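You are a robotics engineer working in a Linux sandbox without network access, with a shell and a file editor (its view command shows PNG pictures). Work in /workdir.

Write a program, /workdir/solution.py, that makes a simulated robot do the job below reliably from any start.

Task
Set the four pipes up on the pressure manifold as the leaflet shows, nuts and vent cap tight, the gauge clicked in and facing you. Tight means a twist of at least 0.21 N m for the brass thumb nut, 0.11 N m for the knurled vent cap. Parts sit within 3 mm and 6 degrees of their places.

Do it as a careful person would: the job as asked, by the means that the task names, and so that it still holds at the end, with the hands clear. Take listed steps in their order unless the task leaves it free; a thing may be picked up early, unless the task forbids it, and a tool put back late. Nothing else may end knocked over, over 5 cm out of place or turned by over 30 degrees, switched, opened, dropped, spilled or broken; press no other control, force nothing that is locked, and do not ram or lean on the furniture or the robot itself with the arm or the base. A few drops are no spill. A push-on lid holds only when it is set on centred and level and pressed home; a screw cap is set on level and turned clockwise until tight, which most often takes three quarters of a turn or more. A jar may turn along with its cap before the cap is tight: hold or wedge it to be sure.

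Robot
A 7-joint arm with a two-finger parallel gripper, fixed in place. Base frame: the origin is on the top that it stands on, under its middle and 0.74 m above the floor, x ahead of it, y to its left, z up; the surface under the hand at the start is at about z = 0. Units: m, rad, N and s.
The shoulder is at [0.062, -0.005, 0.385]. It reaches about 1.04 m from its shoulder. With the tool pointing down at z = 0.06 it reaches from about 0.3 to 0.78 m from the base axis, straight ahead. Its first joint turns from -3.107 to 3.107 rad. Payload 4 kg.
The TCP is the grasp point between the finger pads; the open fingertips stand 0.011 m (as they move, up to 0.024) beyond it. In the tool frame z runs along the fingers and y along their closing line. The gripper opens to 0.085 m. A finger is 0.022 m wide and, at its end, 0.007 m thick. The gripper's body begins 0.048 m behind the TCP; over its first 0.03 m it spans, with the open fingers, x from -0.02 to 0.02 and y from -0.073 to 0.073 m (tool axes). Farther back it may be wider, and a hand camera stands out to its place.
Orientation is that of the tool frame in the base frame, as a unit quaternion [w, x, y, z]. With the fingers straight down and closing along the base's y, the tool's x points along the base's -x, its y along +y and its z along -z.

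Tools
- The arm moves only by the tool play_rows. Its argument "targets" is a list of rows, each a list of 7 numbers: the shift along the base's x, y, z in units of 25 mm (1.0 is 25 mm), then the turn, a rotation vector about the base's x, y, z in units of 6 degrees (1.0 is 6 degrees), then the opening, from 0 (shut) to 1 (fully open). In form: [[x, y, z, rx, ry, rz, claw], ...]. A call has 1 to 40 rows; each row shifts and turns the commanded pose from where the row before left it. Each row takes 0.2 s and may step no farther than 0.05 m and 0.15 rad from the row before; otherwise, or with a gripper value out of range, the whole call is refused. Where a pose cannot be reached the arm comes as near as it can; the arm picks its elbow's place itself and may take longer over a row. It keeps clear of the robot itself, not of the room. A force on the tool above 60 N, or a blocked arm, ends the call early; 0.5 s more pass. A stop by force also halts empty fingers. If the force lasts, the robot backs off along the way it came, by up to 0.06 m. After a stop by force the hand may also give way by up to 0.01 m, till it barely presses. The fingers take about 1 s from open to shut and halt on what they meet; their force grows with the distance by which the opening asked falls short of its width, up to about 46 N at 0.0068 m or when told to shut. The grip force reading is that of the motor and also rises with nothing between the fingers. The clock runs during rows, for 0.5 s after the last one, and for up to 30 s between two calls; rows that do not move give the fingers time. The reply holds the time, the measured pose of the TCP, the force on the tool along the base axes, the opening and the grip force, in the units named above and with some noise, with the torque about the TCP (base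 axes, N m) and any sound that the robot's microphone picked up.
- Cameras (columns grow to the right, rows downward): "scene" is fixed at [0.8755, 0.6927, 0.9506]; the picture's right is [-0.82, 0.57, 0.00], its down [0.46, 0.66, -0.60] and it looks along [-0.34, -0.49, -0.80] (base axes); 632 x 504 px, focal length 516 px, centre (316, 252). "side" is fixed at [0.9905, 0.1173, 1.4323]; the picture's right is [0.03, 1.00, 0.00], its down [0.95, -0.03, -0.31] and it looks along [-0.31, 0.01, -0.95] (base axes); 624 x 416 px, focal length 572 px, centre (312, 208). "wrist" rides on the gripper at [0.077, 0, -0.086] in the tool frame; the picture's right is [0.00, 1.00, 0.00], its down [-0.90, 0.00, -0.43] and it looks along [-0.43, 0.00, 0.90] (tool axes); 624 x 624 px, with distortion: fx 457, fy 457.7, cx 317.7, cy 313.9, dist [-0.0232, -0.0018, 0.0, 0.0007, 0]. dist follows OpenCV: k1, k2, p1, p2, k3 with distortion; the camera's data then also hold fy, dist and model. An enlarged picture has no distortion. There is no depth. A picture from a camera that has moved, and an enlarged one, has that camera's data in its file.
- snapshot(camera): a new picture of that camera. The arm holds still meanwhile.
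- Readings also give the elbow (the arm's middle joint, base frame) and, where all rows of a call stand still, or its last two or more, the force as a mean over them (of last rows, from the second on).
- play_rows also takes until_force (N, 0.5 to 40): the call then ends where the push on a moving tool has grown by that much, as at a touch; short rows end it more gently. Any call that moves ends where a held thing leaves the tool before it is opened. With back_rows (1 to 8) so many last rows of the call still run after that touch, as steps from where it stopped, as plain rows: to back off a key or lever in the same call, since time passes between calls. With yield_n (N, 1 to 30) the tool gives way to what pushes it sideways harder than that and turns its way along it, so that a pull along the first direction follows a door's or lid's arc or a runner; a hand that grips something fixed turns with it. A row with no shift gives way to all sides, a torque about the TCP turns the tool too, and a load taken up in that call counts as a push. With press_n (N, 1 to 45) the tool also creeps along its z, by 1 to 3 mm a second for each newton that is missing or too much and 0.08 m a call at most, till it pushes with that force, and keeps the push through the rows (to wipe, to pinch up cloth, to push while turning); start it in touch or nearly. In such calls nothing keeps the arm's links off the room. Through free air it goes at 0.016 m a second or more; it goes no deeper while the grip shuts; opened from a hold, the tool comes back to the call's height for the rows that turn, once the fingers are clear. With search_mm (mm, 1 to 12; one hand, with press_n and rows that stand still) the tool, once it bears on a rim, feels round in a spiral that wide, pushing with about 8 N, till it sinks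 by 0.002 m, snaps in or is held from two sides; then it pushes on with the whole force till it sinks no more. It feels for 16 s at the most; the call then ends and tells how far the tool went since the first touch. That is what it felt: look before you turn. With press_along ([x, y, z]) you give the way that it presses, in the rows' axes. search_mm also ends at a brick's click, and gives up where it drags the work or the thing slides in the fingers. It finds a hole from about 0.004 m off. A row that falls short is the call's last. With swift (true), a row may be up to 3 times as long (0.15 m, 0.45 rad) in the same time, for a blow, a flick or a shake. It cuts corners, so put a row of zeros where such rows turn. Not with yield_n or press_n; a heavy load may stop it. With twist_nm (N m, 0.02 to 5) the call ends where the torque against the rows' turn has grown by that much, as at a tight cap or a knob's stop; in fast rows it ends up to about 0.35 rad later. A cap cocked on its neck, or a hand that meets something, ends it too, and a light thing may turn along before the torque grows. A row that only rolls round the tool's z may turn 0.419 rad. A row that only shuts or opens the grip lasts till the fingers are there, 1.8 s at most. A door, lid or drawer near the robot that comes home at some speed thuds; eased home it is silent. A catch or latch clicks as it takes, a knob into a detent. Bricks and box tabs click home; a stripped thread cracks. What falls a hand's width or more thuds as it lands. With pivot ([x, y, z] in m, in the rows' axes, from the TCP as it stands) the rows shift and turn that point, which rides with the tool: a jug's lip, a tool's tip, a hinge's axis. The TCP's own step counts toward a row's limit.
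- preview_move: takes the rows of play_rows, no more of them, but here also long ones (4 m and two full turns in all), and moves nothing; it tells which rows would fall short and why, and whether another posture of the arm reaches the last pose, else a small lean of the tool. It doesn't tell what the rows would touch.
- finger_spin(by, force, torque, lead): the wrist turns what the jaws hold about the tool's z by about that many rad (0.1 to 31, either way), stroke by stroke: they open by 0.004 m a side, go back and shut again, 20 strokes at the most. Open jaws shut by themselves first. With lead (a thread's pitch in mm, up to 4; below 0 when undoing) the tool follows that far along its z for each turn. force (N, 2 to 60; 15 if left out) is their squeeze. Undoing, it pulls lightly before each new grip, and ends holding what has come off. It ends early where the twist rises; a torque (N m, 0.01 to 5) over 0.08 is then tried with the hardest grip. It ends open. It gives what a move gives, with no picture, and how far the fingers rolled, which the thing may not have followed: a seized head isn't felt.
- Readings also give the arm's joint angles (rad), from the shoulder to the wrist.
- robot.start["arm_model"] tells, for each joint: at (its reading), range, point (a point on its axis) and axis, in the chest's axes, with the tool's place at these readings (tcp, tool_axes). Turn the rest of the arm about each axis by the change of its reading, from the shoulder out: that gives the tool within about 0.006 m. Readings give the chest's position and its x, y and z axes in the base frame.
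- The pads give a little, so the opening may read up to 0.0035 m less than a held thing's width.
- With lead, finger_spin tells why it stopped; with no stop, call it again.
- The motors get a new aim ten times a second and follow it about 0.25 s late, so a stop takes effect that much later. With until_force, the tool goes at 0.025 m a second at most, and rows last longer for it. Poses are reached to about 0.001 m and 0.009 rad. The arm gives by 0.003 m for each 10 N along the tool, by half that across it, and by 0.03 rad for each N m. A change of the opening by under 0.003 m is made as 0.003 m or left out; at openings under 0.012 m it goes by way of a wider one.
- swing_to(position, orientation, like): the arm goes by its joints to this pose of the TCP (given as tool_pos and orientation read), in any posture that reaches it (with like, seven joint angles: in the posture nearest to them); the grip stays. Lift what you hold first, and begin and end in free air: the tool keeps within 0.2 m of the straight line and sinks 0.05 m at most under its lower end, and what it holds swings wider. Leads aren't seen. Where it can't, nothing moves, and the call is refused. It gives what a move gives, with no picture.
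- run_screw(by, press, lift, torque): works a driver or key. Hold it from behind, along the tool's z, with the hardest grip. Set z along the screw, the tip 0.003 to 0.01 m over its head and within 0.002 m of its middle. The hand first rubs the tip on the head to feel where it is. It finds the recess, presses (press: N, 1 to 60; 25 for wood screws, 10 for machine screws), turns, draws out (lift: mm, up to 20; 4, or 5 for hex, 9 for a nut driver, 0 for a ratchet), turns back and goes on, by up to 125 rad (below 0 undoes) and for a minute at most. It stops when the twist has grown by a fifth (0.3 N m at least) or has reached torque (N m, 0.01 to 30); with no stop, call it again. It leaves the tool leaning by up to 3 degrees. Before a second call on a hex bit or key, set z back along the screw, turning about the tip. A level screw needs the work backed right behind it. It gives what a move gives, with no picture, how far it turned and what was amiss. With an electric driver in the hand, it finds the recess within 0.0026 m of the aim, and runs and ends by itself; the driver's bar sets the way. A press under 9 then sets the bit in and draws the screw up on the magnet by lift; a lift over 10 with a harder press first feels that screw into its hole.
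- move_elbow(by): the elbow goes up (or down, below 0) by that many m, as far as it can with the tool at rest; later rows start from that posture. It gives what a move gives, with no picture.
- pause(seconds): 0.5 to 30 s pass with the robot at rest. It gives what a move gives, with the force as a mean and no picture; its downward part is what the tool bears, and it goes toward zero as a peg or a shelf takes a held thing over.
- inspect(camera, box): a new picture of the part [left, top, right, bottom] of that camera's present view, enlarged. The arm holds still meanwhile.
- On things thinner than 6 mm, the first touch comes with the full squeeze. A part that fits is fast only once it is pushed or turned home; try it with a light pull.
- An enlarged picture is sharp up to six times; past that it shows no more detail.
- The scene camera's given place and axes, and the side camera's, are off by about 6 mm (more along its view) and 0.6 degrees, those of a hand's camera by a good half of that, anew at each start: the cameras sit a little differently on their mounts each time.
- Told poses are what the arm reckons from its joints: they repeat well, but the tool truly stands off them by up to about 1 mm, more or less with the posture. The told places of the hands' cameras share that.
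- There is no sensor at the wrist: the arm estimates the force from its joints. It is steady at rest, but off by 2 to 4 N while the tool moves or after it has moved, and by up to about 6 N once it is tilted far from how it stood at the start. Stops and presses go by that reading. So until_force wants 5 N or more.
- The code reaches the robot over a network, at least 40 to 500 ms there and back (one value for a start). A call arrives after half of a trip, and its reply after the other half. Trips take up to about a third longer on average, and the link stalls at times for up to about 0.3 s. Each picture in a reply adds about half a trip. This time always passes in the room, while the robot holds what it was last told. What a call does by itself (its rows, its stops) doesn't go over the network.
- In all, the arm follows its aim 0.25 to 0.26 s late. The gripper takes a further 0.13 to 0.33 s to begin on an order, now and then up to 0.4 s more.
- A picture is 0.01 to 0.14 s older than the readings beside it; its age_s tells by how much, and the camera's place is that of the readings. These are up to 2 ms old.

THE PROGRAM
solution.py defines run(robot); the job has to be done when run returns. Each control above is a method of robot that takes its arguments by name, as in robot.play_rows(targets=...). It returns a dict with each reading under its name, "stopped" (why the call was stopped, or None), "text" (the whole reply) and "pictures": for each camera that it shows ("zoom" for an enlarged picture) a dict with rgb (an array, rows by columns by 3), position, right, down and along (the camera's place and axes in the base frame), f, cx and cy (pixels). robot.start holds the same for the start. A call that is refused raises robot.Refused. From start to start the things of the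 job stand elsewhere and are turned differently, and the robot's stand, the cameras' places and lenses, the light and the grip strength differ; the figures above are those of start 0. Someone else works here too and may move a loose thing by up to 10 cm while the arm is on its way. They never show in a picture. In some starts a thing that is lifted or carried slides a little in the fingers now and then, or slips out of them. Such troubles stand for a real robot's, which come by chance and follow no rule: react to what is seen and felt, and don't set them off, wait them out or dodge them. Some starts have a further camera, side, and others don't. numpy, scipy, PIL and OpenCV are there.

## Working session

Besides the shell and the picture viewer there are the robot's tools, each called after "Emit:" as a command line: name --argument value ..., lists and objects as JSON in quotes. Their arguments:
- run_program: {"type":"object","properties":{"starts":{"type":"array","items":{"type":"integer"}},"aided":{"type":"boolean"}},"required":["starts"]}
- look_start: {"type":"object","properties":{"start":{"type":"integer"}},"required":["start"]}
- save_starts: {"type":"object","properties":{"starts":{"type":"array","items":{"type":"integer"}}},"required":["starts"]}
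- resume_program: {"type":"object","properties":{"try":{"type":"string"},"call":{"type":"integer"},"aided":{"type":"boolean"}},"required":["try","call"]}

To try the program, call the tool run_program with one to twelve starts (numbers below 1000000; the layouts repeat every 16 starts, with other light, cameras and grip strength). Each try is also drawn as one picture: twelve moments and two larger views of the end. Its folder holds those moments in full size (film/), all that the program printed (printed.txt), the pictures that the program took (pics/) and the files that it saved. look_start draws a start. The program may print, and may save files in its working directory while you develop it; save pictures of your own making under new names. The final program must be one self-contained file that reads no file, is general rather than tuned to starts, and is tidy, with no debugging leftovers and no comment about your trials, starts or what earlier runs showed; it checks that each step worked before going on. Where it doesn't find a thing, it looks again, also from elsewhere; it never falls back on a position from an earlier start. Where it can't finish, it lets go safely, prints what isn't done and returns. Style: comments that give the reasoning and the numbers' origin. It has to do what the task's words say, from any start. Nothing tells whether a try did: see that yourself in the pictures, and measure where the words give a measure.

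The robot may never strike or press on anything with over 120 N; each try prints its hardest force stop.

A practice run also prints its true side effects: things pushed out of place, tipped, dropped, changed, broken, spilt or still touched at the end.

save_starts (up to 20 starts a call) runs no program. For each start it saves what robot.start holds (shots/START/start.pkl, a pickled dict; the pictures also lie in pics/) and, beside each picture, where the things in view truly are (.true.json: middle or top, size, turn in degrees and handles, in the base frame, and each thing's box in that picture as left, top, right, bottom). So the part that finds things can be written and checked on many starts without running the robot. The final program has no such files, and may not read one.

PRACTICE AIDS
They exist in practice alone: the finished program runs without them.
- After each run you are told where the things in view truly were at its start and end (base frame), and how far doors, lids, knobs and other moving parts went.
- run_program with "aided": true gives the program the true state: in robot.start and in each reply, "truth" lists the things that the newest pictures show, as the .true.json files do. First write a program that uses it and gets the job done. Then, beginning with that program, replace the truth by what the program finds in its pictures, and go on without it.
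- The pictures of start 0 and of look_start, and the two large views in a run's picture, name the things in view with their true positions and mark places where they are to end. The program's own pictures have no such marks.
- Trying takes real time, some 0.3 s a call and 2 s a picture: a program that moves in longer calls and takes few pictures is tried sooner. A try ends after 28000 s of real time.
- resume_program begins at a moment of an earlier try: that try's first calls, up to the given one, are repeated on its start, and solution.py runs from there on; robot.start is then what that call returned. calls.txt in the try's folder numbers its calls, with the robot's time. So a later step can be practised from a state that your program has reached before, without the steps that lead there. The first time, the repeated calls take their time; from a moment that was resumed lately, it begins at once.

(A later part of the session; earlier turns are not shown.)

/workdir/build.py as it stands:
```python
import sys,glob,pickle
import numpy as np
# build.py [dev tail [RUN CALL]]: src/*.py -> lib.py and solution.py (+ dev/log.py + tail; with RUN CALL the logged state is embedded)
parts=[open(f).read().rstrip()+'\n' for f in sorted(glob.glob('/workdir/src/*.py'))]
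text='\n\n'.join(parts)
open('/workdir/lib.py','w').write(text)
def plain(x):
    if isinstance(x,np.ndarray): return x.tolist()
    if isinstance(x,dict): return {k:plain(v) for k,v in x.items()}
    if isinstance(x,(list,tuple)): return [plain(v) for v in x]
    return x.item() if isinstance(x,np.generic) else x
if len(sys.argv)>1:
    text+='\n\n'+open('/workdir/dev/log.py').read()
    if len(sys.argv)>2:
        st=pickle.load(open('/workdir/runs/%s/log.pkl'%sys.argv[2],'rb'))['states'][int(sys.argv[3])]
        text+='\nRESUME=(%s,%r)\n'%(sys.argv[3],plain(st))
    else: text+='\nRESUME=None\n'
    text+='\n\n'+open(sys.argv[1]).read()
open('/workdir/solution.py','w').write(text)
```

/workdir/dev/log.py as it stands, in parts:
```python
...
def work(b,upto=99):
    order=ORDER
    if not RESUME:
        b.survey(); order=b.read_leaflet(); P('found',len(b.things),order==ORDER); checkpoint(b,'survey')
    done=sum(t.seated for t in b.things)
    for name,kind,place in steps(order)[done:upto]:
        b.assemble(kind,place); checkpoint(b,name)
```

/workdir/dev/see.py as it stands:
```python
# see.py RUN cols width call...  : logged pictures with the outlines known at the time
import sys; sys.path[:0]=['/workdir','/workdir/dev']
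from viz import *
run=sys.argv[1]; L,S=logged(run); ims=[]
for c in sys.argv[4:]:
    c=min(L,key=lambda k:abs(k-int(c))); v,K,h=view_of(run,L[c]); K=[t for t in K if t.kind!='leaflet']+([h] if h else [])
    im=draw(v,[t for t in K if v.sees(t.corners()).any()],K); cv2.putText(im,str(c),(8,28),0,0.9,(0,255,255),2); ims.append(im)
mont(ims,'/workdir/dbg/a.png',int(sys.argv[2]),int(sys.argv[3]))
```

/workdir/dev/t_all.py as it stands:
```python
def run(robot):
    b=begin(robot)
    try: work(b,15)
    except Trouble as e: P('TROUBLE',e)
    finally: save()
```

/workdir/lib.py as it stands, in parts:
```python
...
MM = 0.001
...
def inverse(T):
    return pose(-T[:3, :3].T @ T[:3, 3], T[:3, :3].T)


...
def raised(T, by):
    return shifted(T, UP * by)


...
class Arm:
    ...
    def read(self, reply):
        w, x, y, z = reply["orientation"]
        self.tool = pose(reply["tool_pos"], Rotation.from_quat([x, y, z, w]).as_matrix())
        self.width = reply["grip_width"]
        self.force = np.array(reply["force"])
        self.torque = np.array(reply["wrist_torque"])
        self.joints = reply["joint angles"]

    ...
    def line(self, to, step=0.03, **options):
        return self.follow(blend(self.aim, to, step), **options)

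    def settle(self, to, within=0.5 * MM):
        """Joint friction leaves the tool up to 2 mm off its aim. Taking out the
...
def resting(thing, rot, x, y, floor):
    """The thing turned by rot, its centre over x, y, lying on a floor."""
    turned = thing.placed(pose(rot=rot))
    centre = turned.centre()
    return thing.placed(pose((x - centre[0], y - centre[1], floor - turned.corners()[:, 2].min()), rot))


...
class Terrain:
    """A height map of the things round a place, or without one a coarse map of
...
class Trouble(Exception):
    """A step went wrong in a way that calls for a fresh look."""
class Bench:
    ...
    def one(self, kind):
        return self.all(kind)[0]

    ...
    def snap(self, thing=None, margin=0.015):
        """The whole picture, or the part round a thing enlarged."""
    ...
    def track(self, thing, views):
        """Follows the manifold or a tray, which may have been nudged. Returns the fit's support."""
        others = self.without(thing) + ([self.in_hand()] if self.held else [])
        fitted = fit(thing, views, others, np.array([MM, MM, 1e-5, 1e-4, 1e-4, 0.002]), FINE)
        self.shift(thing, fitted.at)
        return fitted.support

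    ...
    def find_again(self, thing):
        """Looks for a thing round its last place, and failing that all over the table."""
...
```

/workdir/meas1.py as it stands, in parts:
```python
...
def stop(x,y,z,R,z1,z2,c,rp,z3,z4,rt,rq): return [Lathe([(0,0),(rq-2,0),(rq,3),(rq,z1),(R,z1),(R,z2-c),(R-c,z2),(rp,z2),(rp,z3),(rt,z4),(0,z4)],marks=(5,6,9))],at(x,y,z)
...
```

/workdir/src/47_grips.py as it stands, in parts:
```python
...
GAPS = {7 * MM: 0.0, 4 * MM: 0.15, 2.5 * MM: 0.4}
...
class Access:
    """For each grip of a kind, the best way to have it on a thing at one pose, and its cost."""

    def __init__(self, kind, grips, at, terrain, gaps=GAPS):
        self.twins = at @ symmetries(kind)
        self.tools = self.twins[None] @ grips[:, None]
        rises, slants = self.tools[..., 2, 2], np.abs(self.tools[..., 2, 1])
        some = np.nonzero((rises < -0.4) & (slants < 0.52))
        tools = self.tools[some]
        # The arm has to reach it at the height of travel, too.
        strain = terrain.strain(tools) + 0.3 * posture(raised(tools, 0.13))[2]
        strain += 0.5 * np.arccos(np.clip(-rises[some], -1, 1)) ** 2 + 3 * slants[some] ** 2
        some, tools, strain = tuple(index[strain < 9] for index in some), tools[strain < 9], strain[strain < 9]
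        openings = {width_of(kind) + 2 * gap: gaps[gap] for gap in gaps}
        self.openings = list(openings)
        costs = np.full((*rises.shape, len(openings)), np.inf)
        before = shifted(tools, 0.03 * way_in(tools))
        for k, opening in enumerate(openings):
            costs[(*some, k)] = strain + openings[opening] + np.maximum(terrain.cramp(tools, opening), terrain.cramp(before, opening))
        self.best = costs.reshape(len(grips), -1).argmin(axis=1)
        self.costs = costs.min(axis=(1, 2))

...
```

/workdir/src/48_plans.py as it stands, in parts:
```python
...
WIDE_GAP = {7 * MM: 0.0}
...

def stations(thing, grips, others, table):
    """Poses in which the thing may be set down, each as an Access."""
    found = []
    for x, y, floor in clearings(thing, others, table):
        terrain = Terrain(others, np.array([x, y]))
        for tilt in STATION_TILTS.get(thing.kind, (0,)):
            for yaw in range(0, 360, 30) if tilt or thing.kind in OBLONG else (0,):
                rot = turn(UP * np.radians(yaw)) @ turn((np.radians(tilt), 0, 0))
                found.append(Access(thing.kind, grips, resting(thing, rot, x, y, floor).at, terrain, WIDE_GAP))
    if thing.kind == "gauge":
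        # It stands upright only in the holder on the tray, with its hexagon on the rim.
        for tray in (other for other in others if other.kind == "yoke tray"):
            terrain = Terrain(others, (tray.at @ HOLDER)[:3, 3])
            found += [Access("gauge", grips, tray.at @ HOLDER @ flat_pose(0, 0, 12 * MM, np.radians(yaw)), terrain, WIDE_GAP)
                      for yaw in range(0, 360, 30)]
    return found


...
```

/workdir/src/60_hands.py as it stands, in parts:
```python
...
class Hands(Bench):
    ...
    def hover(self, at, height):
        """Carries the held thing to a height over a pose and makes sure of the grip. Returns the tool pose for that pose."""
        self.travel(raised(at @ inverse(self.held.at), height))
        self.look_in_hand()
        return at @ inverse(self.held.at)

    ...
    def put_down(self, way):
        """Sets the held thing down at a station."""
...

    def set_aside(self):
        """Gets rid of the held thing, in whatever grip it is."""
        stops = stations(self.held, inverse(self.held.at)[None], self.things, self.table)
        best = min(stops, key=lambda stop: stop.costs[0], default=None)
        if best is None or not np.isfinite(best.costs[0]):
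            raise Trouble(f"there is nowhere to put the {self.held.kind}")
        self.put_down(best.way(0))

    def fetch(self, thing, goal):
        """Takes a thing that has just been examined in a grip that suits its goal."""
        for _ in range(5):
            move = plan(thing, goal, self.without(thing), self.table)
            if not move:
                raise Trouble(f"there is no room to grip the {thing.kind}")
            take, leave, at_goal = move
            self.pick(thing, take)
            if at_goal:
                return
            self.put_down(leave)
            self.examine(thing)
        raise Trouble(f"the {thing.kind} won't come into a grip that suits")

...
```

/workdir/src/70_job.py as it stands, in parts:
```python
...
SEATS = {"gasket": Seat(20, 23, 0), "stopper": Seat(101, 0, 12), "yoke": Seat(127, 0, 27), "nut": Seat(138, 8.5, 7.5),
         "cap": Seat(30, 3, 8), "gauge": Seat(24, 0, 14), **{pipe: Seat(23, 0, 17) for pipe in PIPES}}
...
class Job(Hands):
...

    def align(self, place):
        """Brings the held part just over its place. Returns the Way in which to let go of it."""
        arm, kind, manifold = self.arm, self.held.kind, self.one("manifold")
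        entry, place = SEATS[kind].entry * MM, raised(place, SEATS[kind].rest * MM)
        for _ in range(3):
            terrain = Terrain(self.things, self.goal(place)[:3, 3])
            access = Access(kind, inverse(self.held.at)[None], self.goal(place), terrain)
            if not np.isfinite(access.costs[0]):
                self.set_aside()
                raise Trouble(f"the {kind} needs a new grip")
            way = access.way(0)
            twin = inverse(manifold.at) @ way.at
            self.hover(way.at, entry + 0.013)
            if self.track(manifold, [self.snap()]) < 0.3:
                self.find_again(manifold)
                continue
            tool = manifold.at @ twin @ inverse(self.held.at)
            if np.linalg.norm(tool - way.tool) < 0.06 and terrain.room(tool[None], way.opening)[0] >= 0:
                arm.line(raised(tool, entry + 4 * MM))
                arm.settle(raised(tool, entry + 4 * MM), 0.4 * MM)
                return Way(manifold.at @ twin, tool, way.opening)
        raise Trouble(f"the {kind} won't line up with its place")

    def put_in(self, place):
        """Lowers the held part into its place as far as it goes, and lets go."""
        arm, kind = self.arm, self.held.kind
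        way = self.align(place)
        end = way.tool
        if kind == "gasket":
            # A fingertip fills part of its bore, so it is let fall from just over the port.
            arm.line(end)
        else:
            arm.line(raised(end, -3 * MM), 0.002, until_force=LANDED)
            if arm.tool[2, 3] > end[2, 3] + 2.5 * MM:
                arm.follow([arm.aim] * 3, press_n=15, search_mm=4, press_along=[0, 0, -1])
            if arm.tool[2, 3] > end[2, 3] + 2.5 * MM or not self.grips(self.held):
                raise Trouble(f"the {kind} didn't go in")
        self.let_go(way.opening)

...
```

Emit:
resume_program --try "027_start0" --call 113 --aided true

```text
start 0: the program ran to its end; ended at 226 s after 46 calls; force stops 0; side effects: hm seal is still touched; picture: runs/032_start0/film.png
truly, at the start (base frame, m): pressure manifold middle [0.507, 0.24, 0.077], turned 90.0 degrees; flat gasket middle [0.605, 0.015, 0.022], turned 90.0 degrees; blue test pipe middle [0.41, -0.096, 0.053], turned 16.0 degrees; brass stopper middle [0.648, -0.236, 0.02], turned 160.0 degrees; flat gasket middle [0.535, 0.015, 0.022], turned 90.0 degrees; green test pipe middle [0.429, -0.226, 0.045], turned 55.0 degrees; brass stopper middle [0.535, -0.06, 0.028], turned 90.0 degrees; flat gasket middle [0.465, 0.015, 0.022], turned 90.0 degrees; black test pipe middle [0.514, -0.256, 0.045], turned 76.0 degrees; brass stopper middle [0.473, -0.11, 0.028], turned 39.0 degrees; flat gasket middle [0.395, 0.015, 0.022], turned 90.0 degrees; yellow test pipe middle [0.289, -0.096, 0.015], turned 92.0 degrees; brass stopper middle [0.616, 0.118, 0.02], turned -135.0 degrees; clamp yoke middle [0.526, 0.494, 0.025], turned -178.0 degrees; brass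 thumb nut middle [0.534, 0.412, 0.008], turned -18.0 degrees; brass thumb nut middle [0.53, 0.545, 0.016], turned -176.0 degrees
truly, at the end (base frame, m): pressure manifold middle [0.507, 0.24, 0.077], turned 90.0 degrees; flat gasket middle [0.575, 0.006, 0.29], turned 74.0 degrees; blue test pipe middle [0.409, -0.097, 0.053], turned 16.0 degrees; brass stopper middle [0.648, -0.236, 0.02], turned 160.0 degrees; flat gasket middle [0.534, 0.014, 0.022], turned 90.0 degrees; green test pipe middle [0.429, -0.226, 0.045], turned 55.0 degrees; brass stopper middle [0.534, -0.061, 0.028], turned 90.0 degrees; flat gasket middle [0.464, 0.014, 0.022], turned 90.0 degrees; black test pipe middle [0.514, -0.256, 0.045], turned 76.0 degrees; brass stopper middle [0.472, -0.11, 0.028], turned 39.0 degrees; flat gasket middle [0.394, 0.014, 0.022], turned 90.0 degrees; yellow test pipe middle [0.289, -0.096, 0.015], turned 92.0 degrees; brass stopper middle [0.616, 0.118, 0.02], turned -135.0 degrees; clamp yoke middle [0.526, 0.494, 0.025], turned -178.0 degrees; brass thumb nut middle [0.534, 0.412, 0.008], turned -18.0 degrees; brass thumb nut middle [0.53, 0.545, 0.016], turned -176.0 degrees
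[124 162s] examined gasket [604.7, 14.4, 21.9] tilt 0.3 err [-0.3, -0.6, -0.1] tilt 0
[143 196s] examined gasket [574.6, 6.7, 16.3] tilt 22.7 err [-0.4, -0.3, -0.7] tilt 23
[143 196s]   plan gasket lean 8 gap 7.0 > lean 30 goal cost 0.89
[153 211s]   in hand gasket w 5.5 moved [-1.3, 0.1, -0.2] [0.0, 0.2, -0.0] sup 0.60
Trying again: there is nowhere to put the gasket.
Trying again: there is nowhere to put the gasket.
Trying again: there is nowhere to put the gasket.
Trying again: there is nowhere to put the gasket.
Trying again: there is nowhere to put the gasket.
Trying again: there is nowhere to put the gasket.
[159 226s] TROUBLE the gasket can't be put in
```

```bash
cd /workdir && python3 - <<'E'
s=open('src/48_plans.py').read()
s=s.replace('''def stations(thing, grips, others, table):
    """Poses in which the thing may be set down, each as an Access."""''','''def stations(thing, grips, others, table, drop=0.0):
    """Poses in which the thing may be set down, or let fall by `drop`, each as an Access."""''')
s=s.replace("resting(thing, rot, x, y, floor).at, terrain, WIDE_GAP","resting(thing, rot, x, y, floor + drop).at, terrain, WIDE_GAP")
open('src/48_plans.py','w').write(s)
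s=open('src/60_hands.py').read()
a=s.index('    def set_aside'); b=s.index('    def fetch')
s=s[:a]+'''    def set_aside(self):
        """Gets rid of the held thing, in whatever grip it is. Where the fingertips stand out below it, it has to fall a little."""
        for drop in np.array([0, 4, 10]) * MM:
            stops = stations(self.held, inverse(self.held.at)[None], self.things, self.table, drop)
            best = min(stops, key=lambda stop: stop.costs[0], default=None)
            if best and np.isfinite(best.costs[0]):
                return self.put_down(best.way(0))
        raise Trouble(f"there is nowhere to put the {self.held.kind}")

'''+s[b:]
open('src/60_hands.py','w').write(s)
s=open('src/70_job.py').read()
a=s.index('    def align'); b=s.index('    def put_in')
s=s[:a]+'''    def way_to(self, place):
        """The Way in which to let go of the held part at its place, and the terrain there."""
        kind, goal = self.held.kind, self.goal(place)
        terrain = Terrain(self.things, goal[:3, 3])
        # The fingertip in a gasket's bore has to stay over the port, however deep it dips.
        for more in range(-2, 5) if kind == "gasket" else (0,):
            access = Access(kind, inverse(self.held.at)[None], raised(goal, (SEATS[kind].rest + more) * MM), terrain)
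            if np.isfinite(access.costs[0]):
                return access.way(0)
        self.set_aside()
        raise Trouble(f"the {kind} needs a new grip")

    def align(self, place):
        """Brings the held part just over its place. Returns the Way in which to let go of it."""
        arm, manifold, entry = self.arm, self.one("manifold"), SEATS[self.held.kind].entry * MM
        way = self.way_to(place)
        for _ in range(4):
            self.hover(way.at, entry + 0.013)
            if self.track(manifold, [self.snap()]) < 0.3:
                self.find_again(manifold)
            way = self.way_to(place, way)
            if np.linalg.norm(raised(way.tool, entry + 0.013) - arm.aim) < 0.1:
                arm.line(raised(way.tool, entry + 4 * MM))
                arm.settle(raised(way.tool, entry + 4 * MM), 0.4 * MM)
                return way
        raise Trouble(f"the {self.held.kind} won't line up with its place")

'''+s[b:]
s=s.replace('''    def way_to(self, place):
        """The Way in which to let go of the held part at its place, and the terrain there."""''','''    def way_to(self, place, like=None):
        """The Way in which to let go of the held part at its place; if it can be, with the hand turned as in `like`."""''')
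s=s.replace("raised(goal, (SEATS[kind].rest + more) * MM), terrain)","raised(goal, (SEATS[kind].rest + more) * MM), terrain, like=like)")
open('src/70_job.py','w').write(s)
s=open('src/47_grips.py').read()
s=s.replace("def __init__(self, kind, grips, at, terrain, gaps=GAPS):","def __init__(self, kind, grips, at, terrain, gaps=GAPS, like=None):")
s=s.replace('''        some, tools, strain = tuple(''','''        if like:
            strain += np.minimum(10 * np.linalg.norm(tools[:, :3, :3] - like.tool[:3, :3], axis=(1, 2)), 2)
        some, tools, strain = tuple(''')
open('src/47_grips.py','w').write(s)
E
python3 build.py dev/t_all.py 027_start0 113
```

```text
(no output)
```

Emit:
resume_program --try "027_start0" --call 113 --aided true

```text
start 0: the program ran to its end; ended at 2441 s after 1681 calls; force stops 0; side effects: none; picture: runs/033_start0/film.png
truly, at the start (base frame, m): pressure manifold middle [0.507, 0.24, 0.077], turned 90.0 degrees; flat gasket middle [0.605, 0.015, 0.022], turned 90.0 degrees; blue test pipe middle [0.41, -0.096, 0.053], turned 16.0 degrees; brass stopper middle [0.648, -0.236, 0.02], turned 160.0 degrees; flat gasket middle [0.535, 0.015, 0.022], turned 90.0 degrees; green test pipe middle [0.429, -0.226, 0.045], turned 55.0 degrees; brass stopper middle [0.535, -0.06, 0.028], turned 90.0 degrees; flat gasket middle [0.465, 0.015, 0.022], turned 90.0 degrees; black test pipe middle [0.514, -0.256, 0.045], turned 76.0 degrees; brass stopper middle [0.473, -0.11, 0.028], turned 39.0 degrees; flat gasket middle [0.395, 0.015, 0.022], turned 90.0 degrees; yellow test pipe middle [0.289, -0.096, 0.015], turned 92.0 degrees; brass stopper middle [0.616, 0.118, 0.02], turned -135.0 degrees; clamp yoke middle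 [0.526, 0.494, 0.025], turned -178.0 degrees; brass thumb nut middle [0.534, 0.412, 0.008], turned -18.0 degrees; brass thumb nut middle [0.53, 0.545, 0.016], turned -176.0 degrees
truly, at the end (base frame, m): pressure manifold middle [0.506, 0.239, 0.077], turned 89.0 degrees; flat gasket middle [0.481, 0.165, 0.023], turned 109.0 degrees; blue test pipe middle [0.482, 0.165, 0.07], turned 102.0 degrees; brass stopper middle [0.482, 0.165, 0.123], turned -118.0 degrees; flat gasket middle [0.483, 0.315, 0.023], turned 144.0 degrees; green test pipe middle [0.481, 0.214, 0.07], turned 161.0 degrees; brass stopper middle [0.482, 0.265, 0.122], turned 178.0 degrees; flat gasket middle [0.483, 0.264, 0.023], turned 103.0 degrees; black test pipe middle [0.482, 0.265, 0.07], turned 176.0 degrees; brass stopper middle [0.483, 0.315, 0.122], turned 136.0 degrees; flat gasket middle [0.481, 0.214, 0.023], turned 85.0 degrees; yellow test pipe middle [0.483, 0.315, 0.07], turned -66.0 degrees; brass stopper middle [0.482, 0.214, 0.122], turned -65.0 degrees; clamp yoke middle [0.484, 0.237, 0.151], turned -92.0 degrees; brass thumb nut middle [0.481, 0.121, 0.143], turned -50.0 degrees; brass thumb nut middle [0.53, 0.545, 0.016], turned -176.0 degrees
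 25.0] tilt 0.7 err [1.2, -0.8, -0.0] tilt 0
[757 1110s]   plan yoke lean 1 gap 4.0 > lean 0 goal cost 0.38
[767 1124s]   in hand yoke w 34.0 moved [0.2, 0.5, -0.3] [0.0, 0.7, 0.2] sup 0.70
[772 1132s]   in hand yoke w 34.0 moved [0.4, 0.3, -0.1] [0.0, -0.3, -0.0] sup 0.72
[773 1132s]   track manifold [0.5, 0.9] -0.01 sup 0.52
[776 1138s]   STOP play_rows stopped in row 17: the force on the tool changed by as much as was asked; the commanded pose now lies on the r F [0.5, 0.0, -2.5]
[779 1142s]   confirm yoke aside 0.3 over 1.2 turned 0.3 sup 0.77 err [0.0, 1.0, -0.4] tilt 0
[779 1142s] == checkpoint yoke
[789 1152s] examined nut [534.0, 411.7, 7.1] tilt 1.2 err [-0.0, -0.3, -0.9] tilt 0
[789 1152s]   plan nut lean 1 gap 7.0 > lean 0 goal cost 0.17
[804 1176s]   in hand nut w 29.6 moved [0.1, 0.4, -0.2] [0.1, 0.4, -0.0] sup 0.78
[808 1183s]   in hand nut w 29.6 moved [-0.3, -0.0, -0.5] [0.0, 0.6, -0.0] sup 0.90
[809 1183s]   track manifold [0.1, -0.5] 0.02 sup 0.61
[820 1199s]   track manifold [-0.1, 0.1] -0.02 sup 0.48
[934 1575s]   STOP play_rows stopped in row 24: the torque grew by the amount asked; the commanded pose is now the measured one F [3.3, 1.5, -0.5]
[934 1575s]    stroke 1.56 STOP T [-0.08, 0.47, 0.07] F [3.3, 1.5, -0.5] w 29.3
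[938 1582s]   STOP play_rows stopped in row 3: the torque grew by the amount asked; the commanded pose is now the measured one F [2.8, -0.4, 0.0]
[938 1582s]    stroke 0.06 STOP T [0.2, 0.52, -0.04] F [2.8, -0.4, 0.0] w 29.6
[942 1587s]   STOP play_rows stopped in row 3: the torque grew by the amount asked; the commanded pose is now the measured one F [2.0, 0.3, -0.5]
[942 1587s]    stroke 0.06 STOP T [0.13, 0.29, 0.03] F [2.0, 0.3, -0.5] w 29.6
[945 1590s]   confirm nut aside 1.0 over -2.7 turned 0.5 sup 0.82 err [-0.2, -0.2, 0.6] tilt 0
Trying again: the nut doesn't seem to sit in its place.
[954 1600s] examined nut [482.4, 121.4, 142.9] tilt 0.9 err [-0.6, -0.6, -0.1] tilt 0
[954 1600s]   plan nut lean 1 gap 7.0 > lean 0 goal cost 0.13
[962 1612s]   STOP play_rows stopped in row 5: the held thing left the tool; the commanded pose is now the measured one F [1.8, -0.6, -0.6]
Trying again: the arm stopped: stopped in row 5: the held thing left the tool; the commanded pose is now the measured one.
Trying again: the nut is nowhere to be seen.
Trying again: the nut is nowhere to be seen.
Trying again: the nut is nowhere to be seen.
Trying again: the nut is nowhere to be seen.
[1794 2441s] TROUBLE the nut can't be put in
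```

```bash
cd /workdir && grep -v "in hand\|track\|plan " runs/033_start0/printed.txt | cut -c1-150 | head -90
```

```text
[124 162s] examined gasket [604.7, 14.4, 21.9] tilt 0.3 err [-0.3, -0.6, -0.1] tilt 0
[152 205s] examined gasket [576.5, 24.7, 16.3] tilt 22.4 err [-0.5, -0.3, 0.3] tilt 22
[185 258s]   STOP play_rows stopped in row 8: the force on the tool changed by as much as was asked; the commanded pose now lies on the ro F [2.3, 1.6
[187 259s]   confirm gasket aside 1.1 over 1.5 turned 0.6 sup 0.49 err [-1.9, 1.6, -12.7] tilt 19
Trying again: the gasket doesn't seem to sit in its place.
[199 272s] examined gasket [482.2, 163.9, 35.3] tilt 18.7 err [-0.8, -0.1, -0.7] tilt 19
[207 284s]   STOP play_rows stopped in row 8: the force on the tool changed by as much as was asked; the commanded pose now lies on the ro F [1.7, 0.2
[209 286s]   confirm gasket aside 1.1 over 1.8 turned 0.4 sup 0.47 err [-1.9, 1.5, -11.3] tilt 17
Trying again: the gasket doesn't seem to sit in its place.
[220 304s] examined gasket [482.8, 164.0, 35.0] tilt 16.9 err [-0.2, 0.0, -0.0] tilt 17
[234 328s]   confirm gasket aside 0.3 over 0.7 turned 0.2 sup 0.88 err [-0.3, -0.7, -0.5] tilt 0
[234 328s] == checkpoint gasket on port 1
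[244 338s] examined gasket [394.3, 14.0, 21.8] tilt 0.2 err [-0.7, 0.0, -0.2] tilt 0
[276 387s] FOUND AGAIN gasket [459.1, 8.5, 21.7] tilt 0.4 err [0.1, -0.5, -0.3] tilt 0
[276 387s] examined gasket [385.0, -19.9, 17.6] tilt 27.2 err [-1.0, -0.9, -0.4] tilt 28
[308 434s]   confirm gasket aside 0.6 over 1.1 turned 0.1 sup 0.92 err [-0.1, -0.5, -0.1] tilt 0
[308 434s] == checkpoint gasket on port 2
[333 471s] FOUND AGAIN gasket [529.1, 10.3, 21.5] tilt 0.3 err [0.1, -0.7, -0.5] tilt 0
[333 471s] examined gasket [459.5, 8.5, 22.0] tilt 0.4 err [0.5, -0.5, 0.0] tilt 0
[365 521s] examined gasket [489.4, 2.5, 16.7] tilt 23.0 err [-0.6, -0.5, -0.3] tilt 23
[394 563s]   confirm gasket aside 0.4 over 0.5 turned 0.1 sup 0.88 err [-0.3, -0.2, -0.7] tilt 0
[394 563s] == checkpoint gasket on port 3
[402 571s] examined gasket [530.1, 11.2, 21.4] tilt 0.1 err [-0.9, -0.8, -0.6] tilt 0
[421 601s] examined gasket [556.5, 25.8, 16.3] tilt 22.1 err [-0.5, -0.2, 0.3] tilt 22
[457 658s]   confirm gasket aside 0.7 over 0.5 turned 0.4 sup 0.87 err [0.5, -0.6, -0.6] tilt 0
[457 658s] == checkpoint gasket on port 4
[467 670s] examined blue pipe [407.6, -101.6, 52.5] tilt 0.1 err [-0.4, -0.6, -0.5] tilt 0
[487 703s]   STOP play_rows stopped in row 12: the force on the tool changed by as much as was asked; the commanded pose now lies on the r F [1.4, -0.
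[490 706s]   confirm blue pipe aside 0.4 over 0.6 turned 0.1 sup 0.88 err [-0.4, -0.8, -1.0] tilt 0
[490 706s] == checkpoint blue pipe on port 1
[499 716s] examined green pipe [428.7, -226.5, 44.3] tilt 0.2 err [-0.3, -0.5, -0.7] tilt 0
[516 744s]   STOP play_rows stopped in row 12: the force on the tool changed by as much as was asked; the commanded pose now lies on the r F [1.0, -0.
[519 748s]   confirm green pipe aside 0.7 over 0.9 turned 0.1 sup 0.88 err [-0.2, 0.0, -0.8] tilt 0
[519 748s] == checkpoint green pipe on port 2
[527 756s] examined black pipe [513.3, -255.7, 43.9] tilt 0.1 err [-0.7, 0.3, -1.1] tilt 0
[548 792s]   STOP play_rows stopped in row 12: the force on the tool changed by as much as was asked; the commanded pose now lies on the r F [0.0, 0.2
[551 795s]   confirm black pipe aside 0.9 over 0.8 turned 0.1 sup 0.84 err [0.7, -0.4, -0.9] tilt 0
[551 795s] == checkpoint black pipe on port 3
[559 804s] examined yellow pipe [288.9, -96.8, 14.9] tilt 90.0 err [-0.1, -0.8, -0.1] tilt 90
[588 853s] examined yellow pipe [616.1, 239.8, 44.4] tilt 0.1 err [0.1, -0.2, -0.6] tilt 180
[612 887s]   STOP play_rows stopped in row 13: the force on the tool changed by as much as was asked; the commanded pose now lies on the r F [2.8, 1.8
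[615 890s]   confirm yellow pipe aside 0.2 over 0.6 turned 0.1 sup 0.87 err [0.2, -1.0, -1.0] tilt 180
[615 890s] == checkpoint yellow pipe on port 4
[625 902s] examined stopper [646.7, -236.2, 19.2] tilt 0.2 err [-1.3, -0.2, -0.8] tilt 0
[645 934s]   STOP play_rows stopped in row 10: the force on the tool changed by as much as was asked; the commanded pose now lies on the r F [1.2, 1.8
[648 937s]   confirm stopper aside 0.6 over 1.0 turned 0.1 sup 0.88 err [0.3, -0.7, -0.1] tilt 0
[648 937s] == checkpoint stopper on port 1
[657 946s] examined stopper [615.9, 117.7, 19.3] tilt 0.2 err [-0.1, -0.3, -0.7] tilt 0
[679 978s]   STOP play_rows stopped in row 10: the force on the tool changed by as much as was asked; the commanded pose now lies on the r F [2.4, 1.0
[682 982s]   confirm stopper aside 1.0 over 0.8 turned 0.2 sup 0.86 err [0.5, -0.2, -0.3] tilt 0
[682 982s] == checkpoint stopper on port 2
[690 989s] examined stopper [531.9, -63.8, 26.8] tilt 0.4 err [-1.1, -0.8, -1.2] tilt 0
[711 1020s]   STOP play_rows stopped in row 8: the force on the tool changed by as much as was asked; the commanded pose now lies on the ro F [1.1, -0
[715 1041s]   confirm stopper aside 0.7 over 1.1 turned 0.3 sup 0.88 err [0.6, -0.7, -0.0] tilt 0
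[715 1041s] == checkpoint stopper on port 3
[723 1049s] examined stopper [471.1, -114.0, 27.6] tilt 4.4 err [-0.9, -0.0, -0.4] tilt 4
[745 1082s]   STOP play_rows stopped in row 9: the force on the tool changed by as much as was asked; the commanded pose now lies on the ro F [0.4, 0.
[749 1103s]   confirm stopper aside 0.8 over 0.8 turned 0.1 sup 0.86 err [0.6, -0.8, -0.4] tilt 0
[749 1103s] == checkpoint stopper on port 4
[757 1110s] examined yoke [527.2, 493.2, 25.0] tilt 0.7 err [1.2, -0.8, -0.0] tilt 0
[776 1138s]   STOP play_rows stopped in row 17: the force on the tool changed by as much as was asked; the commanded pose now lies on the r F [0.5, 0.
[779 1142s]   confirm yoke aside 0.3 over 1.2 turned 0.3 sup 0.77 err [0.0, 1.0, -0.4] tilt 0
[779 1142s] == checkpoint yoke
[789 1152s] examined nut [534.0, 411.7, 7.1] tilt 1.2 err [-0.0, -0.3, -0.9] tilt 0
[934 1575s]   STOP play_rows stopped in row 24: the torque grew by the amount asked; the commanded pose is now the measured one F [3.3, 1.5, -0.5]
[934 1575s]    stroke 1.56 STOP T [-0.08, 0.47, 0.07] F [3.3, 1.5, -0.5] w 29.3
[938 1582s]   STOP play_rows stopped in row 3: the torque grew by the amount asked; the commanded pose is now the measured one F [2.8, -0.4, 0.0]
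[938 1582s]    stroke 0.06 STOP T [0.2, 0.52, -0.04] F [2.8, -0.4, 0.0] w 29.6
[942 1587s]   STOP play_rows stopped in row 3: the torque grew by the amount asked; the commanded pose is now the measured one F [2.0, 0.3, -0.5]
[942 1587s]    stroke 0.06 STOP T [0.13, 0.29, 0.03] F [2.0, 0.3, -0.5] w 29.6
[945 1590s]   confirm nut aside 1.0 over -2.7 turned 0.5 sup 0.82 err [-0.2, -0.2, 0.6] tilt 0
Trying again: the nut doesn't seem to sit in its place.
[954 1600s] examined nut [482.4, 121.4, 142.9] tilt 0.9 err [-0.6, -0.6, -0.1] tilt 0
[962 1612s]   STOP play_rows stopped in row 5: the held thing left the tool; the commanded pose is now the measured one F [1.8, -0.6, -0.6]
Trying again: the arm stopped: stopped in row 5: the held thing left the tool; the commanded pose is now the measured one.
Trying again: the nut is nowhere to be seen.
Trying again: the nut is nowhere to be seen.
Trying again: the nut is nowhere to be seen.
Trying again: the nut is nowhere to be seen.
[1794 2441s] TROUBLE the nut can't be put in
```

View /workdir/runs/033_start0/film.png

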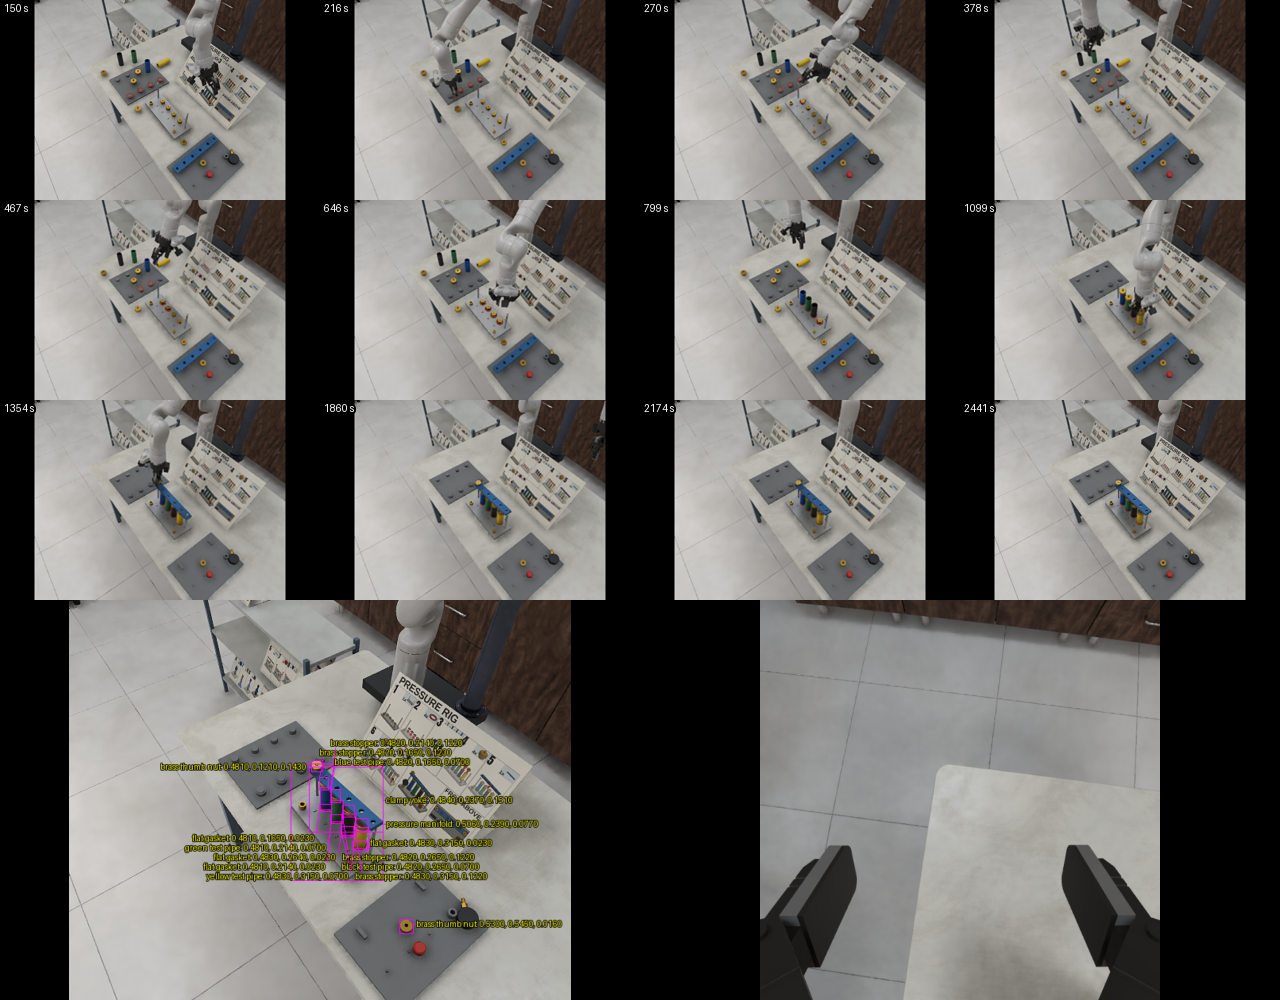

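```bash
cd /workdir
ls -la --time-style=full-iso runs/033_start0 runs/032_start0 | cut -c25-; ls -la --time-style=full-iso runs/033_start0/pics | sed -n '4p;$p' | cut -c25-; ls runs/033_start0/pics | wc -l; python3 dev/see.py 033_start0 3 520 779 809 820 945 949 953; tail -30 runs/018_start0/printed.txt | cut -c1-200
```

```text
t    4096 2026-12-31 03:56:30.653280569 +0000 .
t    4096 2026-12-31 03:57:05.913281858 +0000 ..
t    3328 1970-01-01 00:00:00.000000000 +0000 calls.txt
t    4096 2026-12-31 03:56:30.641280569 +0000 film
t 1055108 1970-01-01 00:00:00.000000000 +0000 film.png
t   21813 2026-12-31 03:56:03.332964627 +0000 log.pkl
t    4096 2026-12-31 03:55:29.659576994 +0000 pics
t     668 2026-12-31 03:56:03.329279571 +0000 printed.txt
t  107046 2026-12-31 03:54:10.495100923 +0000 solution.py



t    4096 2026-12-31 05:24:15.465472994 +0000 .
t    4096 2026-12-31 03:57:05.913281858 +0000 ..
t   41457 1970-01-01 00:00:00.000000000 +0000 calls.txt
t    4096 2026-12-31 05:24:15.149472982 +0000 film
t 1246277 1970-01-01 00:00:00.000000000 +0000 film.png
t  669002 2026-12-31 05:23:16.861470852 +0000 log.pkl
t   36864 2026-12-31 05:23:05.025218480 +0000 pics
t   12237 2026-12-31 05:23:16.837470851 +0000 printed.txt
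t  107561 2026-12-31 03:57:05.918969817 +0000 solution.py
    202 1970-01-01 00:00:00.000000000 +0000 1007_zoom.json
 421787 1970-01-01 00:00:00.000000000 +0000 877_zoom.png
882
pick [410.4 -95.7  95.4] 0.0308 F [0.7, 1.0, 0.2] 
pipe want 0.108 [483.1 164.5 108.3] 0.0308 F [0.1, 0.1, -0.2] stopped in row 14: the force on the tool chan
pick [ 428.6 -225.9   88. ] 0.0319 F [0.5, -0.6, 0.7] 
pipe want 0.108 [483.  214.4 109. ] 0.0319 F [0.0, 0.1, 2.1] stopped in row 15: the force on the tool chan
pick [ 513.8 -256.4   88.2] 0.0308 F [1.6, -1.8, 1.3] 
pipe want 0.108 [482.9 264.1 109.2] 0.0308 F [2.0, 0.8, 0.0] stopped in row 15: the force on the tool chan
pick [535.2 -60.4  44.7] 0.0359 F [0.7, -0.6, -0.2] 
stopper want 0.135 [483.3 164.6 135.8] 0.0359 F [0.8, 0.2, -0.4] stopped in row 10: the force on the tool chan
pick [ 647.6 -236.1   37.5] 0.0359 F [1.0, -0.1, 1.8] 
stopper want 0.135 [482.9 214.6 136.6] 0.0359 F [0.7, -0.3, 0.6] stopped in row 10: the force on the tool chan
pick [615.9 117.5  38.1] 0.0359 F [-0.5, -1.2, 2.5] 
stopper want 0.135 [483.3 264.5 137.3] 0.0359 F [1.2, 0.8, 0.0] stopped in row 10: the force on the tool chan
pick [526.3 493.9  43.9] 0.034 F [0.8, 0.3, -0.8] 
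yoke want 0.148 [483.2 239.2 149. ] 0.034 F [2.1, -0.5, -2.3] stopped in row 20: the force on the tool chan
pick [534.4 412.3  29.9] 0.0293 F [0.3, 0.6, 0.3] 
nut want 0.164 [483.6 357.2 176.4] 0.0293 F [2.0, 0.7, -1.1] stopped in row 9: the force on the tool chang
spin [484.  357.1 174.4] 0.0441 F [-0.3, -0.1, 0.2] 
   >> ['mean force: [-0.3, -0.07, 0.22]', 'fingers rolled: 12.008', 'strokes: 5']
spin [483.8 357.8 172.6] 0.0441 F [0.3, -1.1, -0.4] 
   >> ['mean force: [0.45, -1.18, -0.31]', 'fingers rolled: 12.008', 'strokes: 5']
spin [483.8 356.8 172. ] 0.0441 F [2.3, 0.2, -1.8] 
   >> ['mean force: [2.32, 0.26, -1.85]', 'fingers rolled: 12.008', 'strokes: 5']
pick [530.1 545.2  38.8] 0.03 F [0.5, 1.7, -0.1] 
nut want 0.164 [482.7 121.3 177.2] 0.03 F [1.4, 0.4, -1.0] stopped in row 7: the force on the tool chang
spin [483.  121.1 175.3] 0.0448 F [0.8, 0.0, -0.9] 
   >> ['mean force: [0.93, 0.05, -0.86]', 'fingers rolled: 12.008', 'strokes: 5']
spin [482.7 121.7 174.3] 0.0445 F [1.0, 0.7, -1.0] 
   >> ['mean force: [1.07, 0.61, -0.96]', 'fingers rolled: 12.008', 'strokes: 5']
spin [482.2 121.4 173.5] 0.0441 F [1.2, -0.3, -0.9] 
   >> ['mean force: [1.25, -0.3, -0.87]', 'fingers rolled: 12.008', 'strokes: 5']
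```

View /workdir/dbg/a.png

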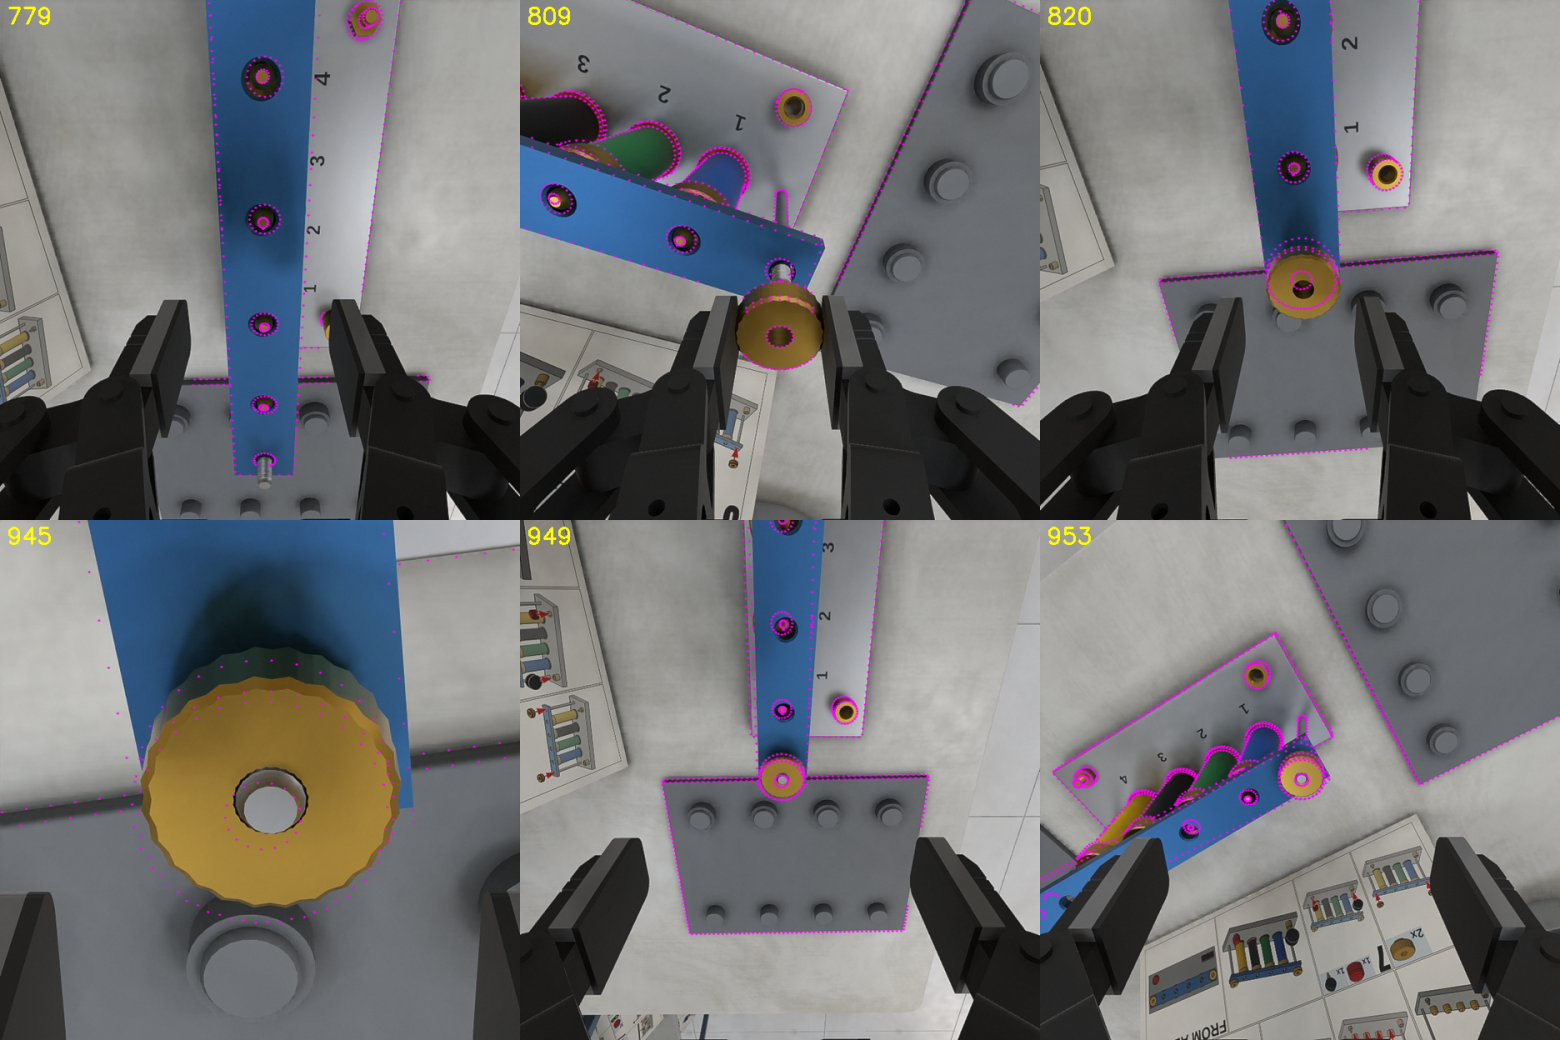

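```bash
cd /workdir && for d in runs/01[7-9]* runs/02* runs/03*; do echo "$d $(stat -c %y $d/solution.py | cut -c12-19) $(stat -c %y $d/printed.txt | cut -c12-19) $(stat -c %y $d | cut -c12-19) calls $(wc -l < $d/calls.txt) $(tail -1 $d/calls.txt | cut -c1-16) pics $(ls $d/pics | wc -l)"; done; cat runs/019*/printed.txt runs/020*/printed.txt | cut -c1-200 | head -30; nproc; ps aux --sort=-%cpu | head -5 | cut -c1-200
```

```text
runs/017_start0 01:18:22 01:19:47 01:20:04 calls 66 66 77.5 s inspec pics 54
runs/018_start0 01:21:27 01:39:30 01:39:51 calls 149 149 586.0 s play pics 28
runs/019_start0 01:41:45 02:00:20 02:00:43 calls 161 161 623.5 s insp pics 8
runs/020_start0 02:05:58 02:06:07 02:06:12 calls 4 4 10.4 s inspect pics 8
runs/020_start14 02:05:58 02:06:06 02:06:11 calls 4 4 8.6 s inspect pics 8
runs/020_start2 02:05:58 02:06:08 02:06:13 calls 5 5 11.9 s inspect pics 8
runs/021_start0 02:07:57 02:08:40 02:08:45 calls 34 34 51.5 s inspec pics 38
runs/022_start1 02:09:26 02:10:13 02:10:18 calls 34 34 54.6 s inspec pics 38
runs/022_start2 02:09:25 02:10:10 02:10:15 calls 35 35 52.4 s inspec pics 38
runs/022_start3 02:09:09 02:09:58 02:10:03 calls 34 34 61.3 s inspec pics 38
runs/022_start4 02:09:10 02:09:56 02:10:01 calls 35 35 54.2 s inspec pics 38
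runs/022_start5 02:09:26 02:10:09 02:10:14 calls 34 34 48.6 s inspec pics 38
runs/022_start6 02:09:10 02:09:56 02:10:01 calls 35 35 53.1 s inspec pics 38
runs/022_start7 02:09:09 02:09:54 02:09:59 calls 35 35 52.5 s inspec pics 38
runs/022_start8 02:09:26 02:10:11 02:10:16 calls 34 34 51.4 s inspec pics 38
runs/023_start10 02:10:51 02:11:34 02:11:39 calls 35 35 54.9 s inspec pics 38
runs/023_start11 02:10:36 02:11:21 02:11:26 calls 35 35 57.8 s inspec pics 38
runs/023_start12 02:10:36 02:11:28 02:11:33 calls 35 35 69.5 s inspec pics 38
runs/023_start13 02:10:36 02:11:24 02:11:29 calls 35 35 64.1 s inspec pics 38
runs/023_start14 02:10:53 02:11:34 02:11:39 calls 34 34 52.8 s inspec pics 38
runs/023_start15 02:10:36 02:11:27 02:11:32 calls 34 34 69.6 s inspec pics 38
runs/023_start9 02:10:52 02:11:32 02:11:36 calls 34 34 49.5 s inspec pics 38
runs/024_start4 02:32:26 02:33:15 02:33:21 calls 72 72 58.2 s previe pics 50
runs/025_start4 02:34:38 02:38:49 02:38:56 calls 252 252 271.9 s insp pics 206
runs/026_start0 02:39:42 02:44:25 02:44:35 calls 255 255 284.6 s insp pics 206
runs/026_start13 02:39:42 02:45:07 02:45:18 calls 252 252 345.7 s insp pics 206
runs/026_start2 02:39:41 02:44:10 02:44:19 calls 254 254 264.0 s insp pics 206
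runs/027_start0 03:08:38 03:21:53 03:22:43 calls 441 441 577.9 s play pics 252
runs/028_start0 03:25:12 03:27:24 03:27:31 calls 113 113 149.8 s insp pics 2
runs/029_start0 03:27:54 03:33:59 03:34:22 calls 310 310 423.6 s insp pics 122
runs/030_start0 03:36:28 03:39:31 03:39:54 calls 212 212 309.3 s play pics 50
runs/031_start0 03:51:21 03:53:32 03:53:43 calls 193 193 257.2 s play pics 62
runs/032_start0 03:54:10 03:56:03 03:56:30 calls 159 159 226.4 s play pics 26
runs/033_start0 03:57:05 05:23:16 05:24:15 calls 1794 1794 2441.3 s pl pics 882
spin 603.3 [481.9 120.8 167.5] 0.0445 F [1.0, 0.0, -0.4] [0.12, 0.14, 0.04] the twist at the wrist rose to the torque asked for
   >> ['mean force: [0.99, -0.01, -0.33]', 'fingers rolled: 1.536', 'strokes: 3', 'stopped: the twist at the wrist rose to the torque asked for']
dict_keys(['stopped', 'text', 'clock', 'tool_pos', 'orientation', 'force', 'mean force', 'wrist_torque', 'grip_width', 'gripper_force', 'joint angles', 'elbow', 'chest position', 'chest axes', 'finger
spin 616.4 [481.9 120.7 167.4] 0.0445 F [1.3, 0.1, 0.5] [0.1, 0.22, 0.05] the twist at the wrist rose to the torque asked for
   >> ['mean force: [1.27, 0.13, 0.49]', 'fingers rolled: 0.017', 'strokes: 2', 'stopped: the twist at the wrist rose to the torque asked for']
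would fall short: row 2 (row 2: joint 4 at its end (1 is at the shoulder); short by 0.206 m and 0.0 rad; no clear posture reaches the last pose from here)
every row is in reach
{'stopped': None, 'text': 'every row is in reach', 'every row is in reach': '', 'truth': [{'name': 'pressure manifold', 'centre': [0.507, 0.24, 0.077], 'size': [0.27, 0.11, 0.154], 'yaw': 90.0, 'tilt'
Traceback (most recent call last):
  File "solution.py", line 374, in run
    if st or k in(0,15): print(k,st,arm.joints,rep['clock'])
                                               ~~~^^^^^^^^^
KeyError: 'clock'
Traceback (most recent call last):
  File "solution.py", line 374, in run
    if st or k in(0,15): print(k,st,arm.joints,rep['clock'])
                                               ~~~^^^^^^^^^
KeyError: 'clock'
Traceback (most recent call last):
2
USER       PID %CPU %MEM    VSZ   RSS TTY      STAT START   TIME COMMAND
agent     6154  8.0  0.0   5904  3160 ?        S    11:42   0:00 bash /dev/fd/3
root         1  0.2  0.3  65432 13300 ?        S<Ll 00:14   1:31 /process_api --firecracker-init --addr 0.0.0.0:2024 --max-ws-buffer-size 32768 --block-local-connections --log-vsock-port 5002 --contro
root      6117  0.1  0.0      0     0 ?        I    11:41   0:00 [kdamond.0]
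```

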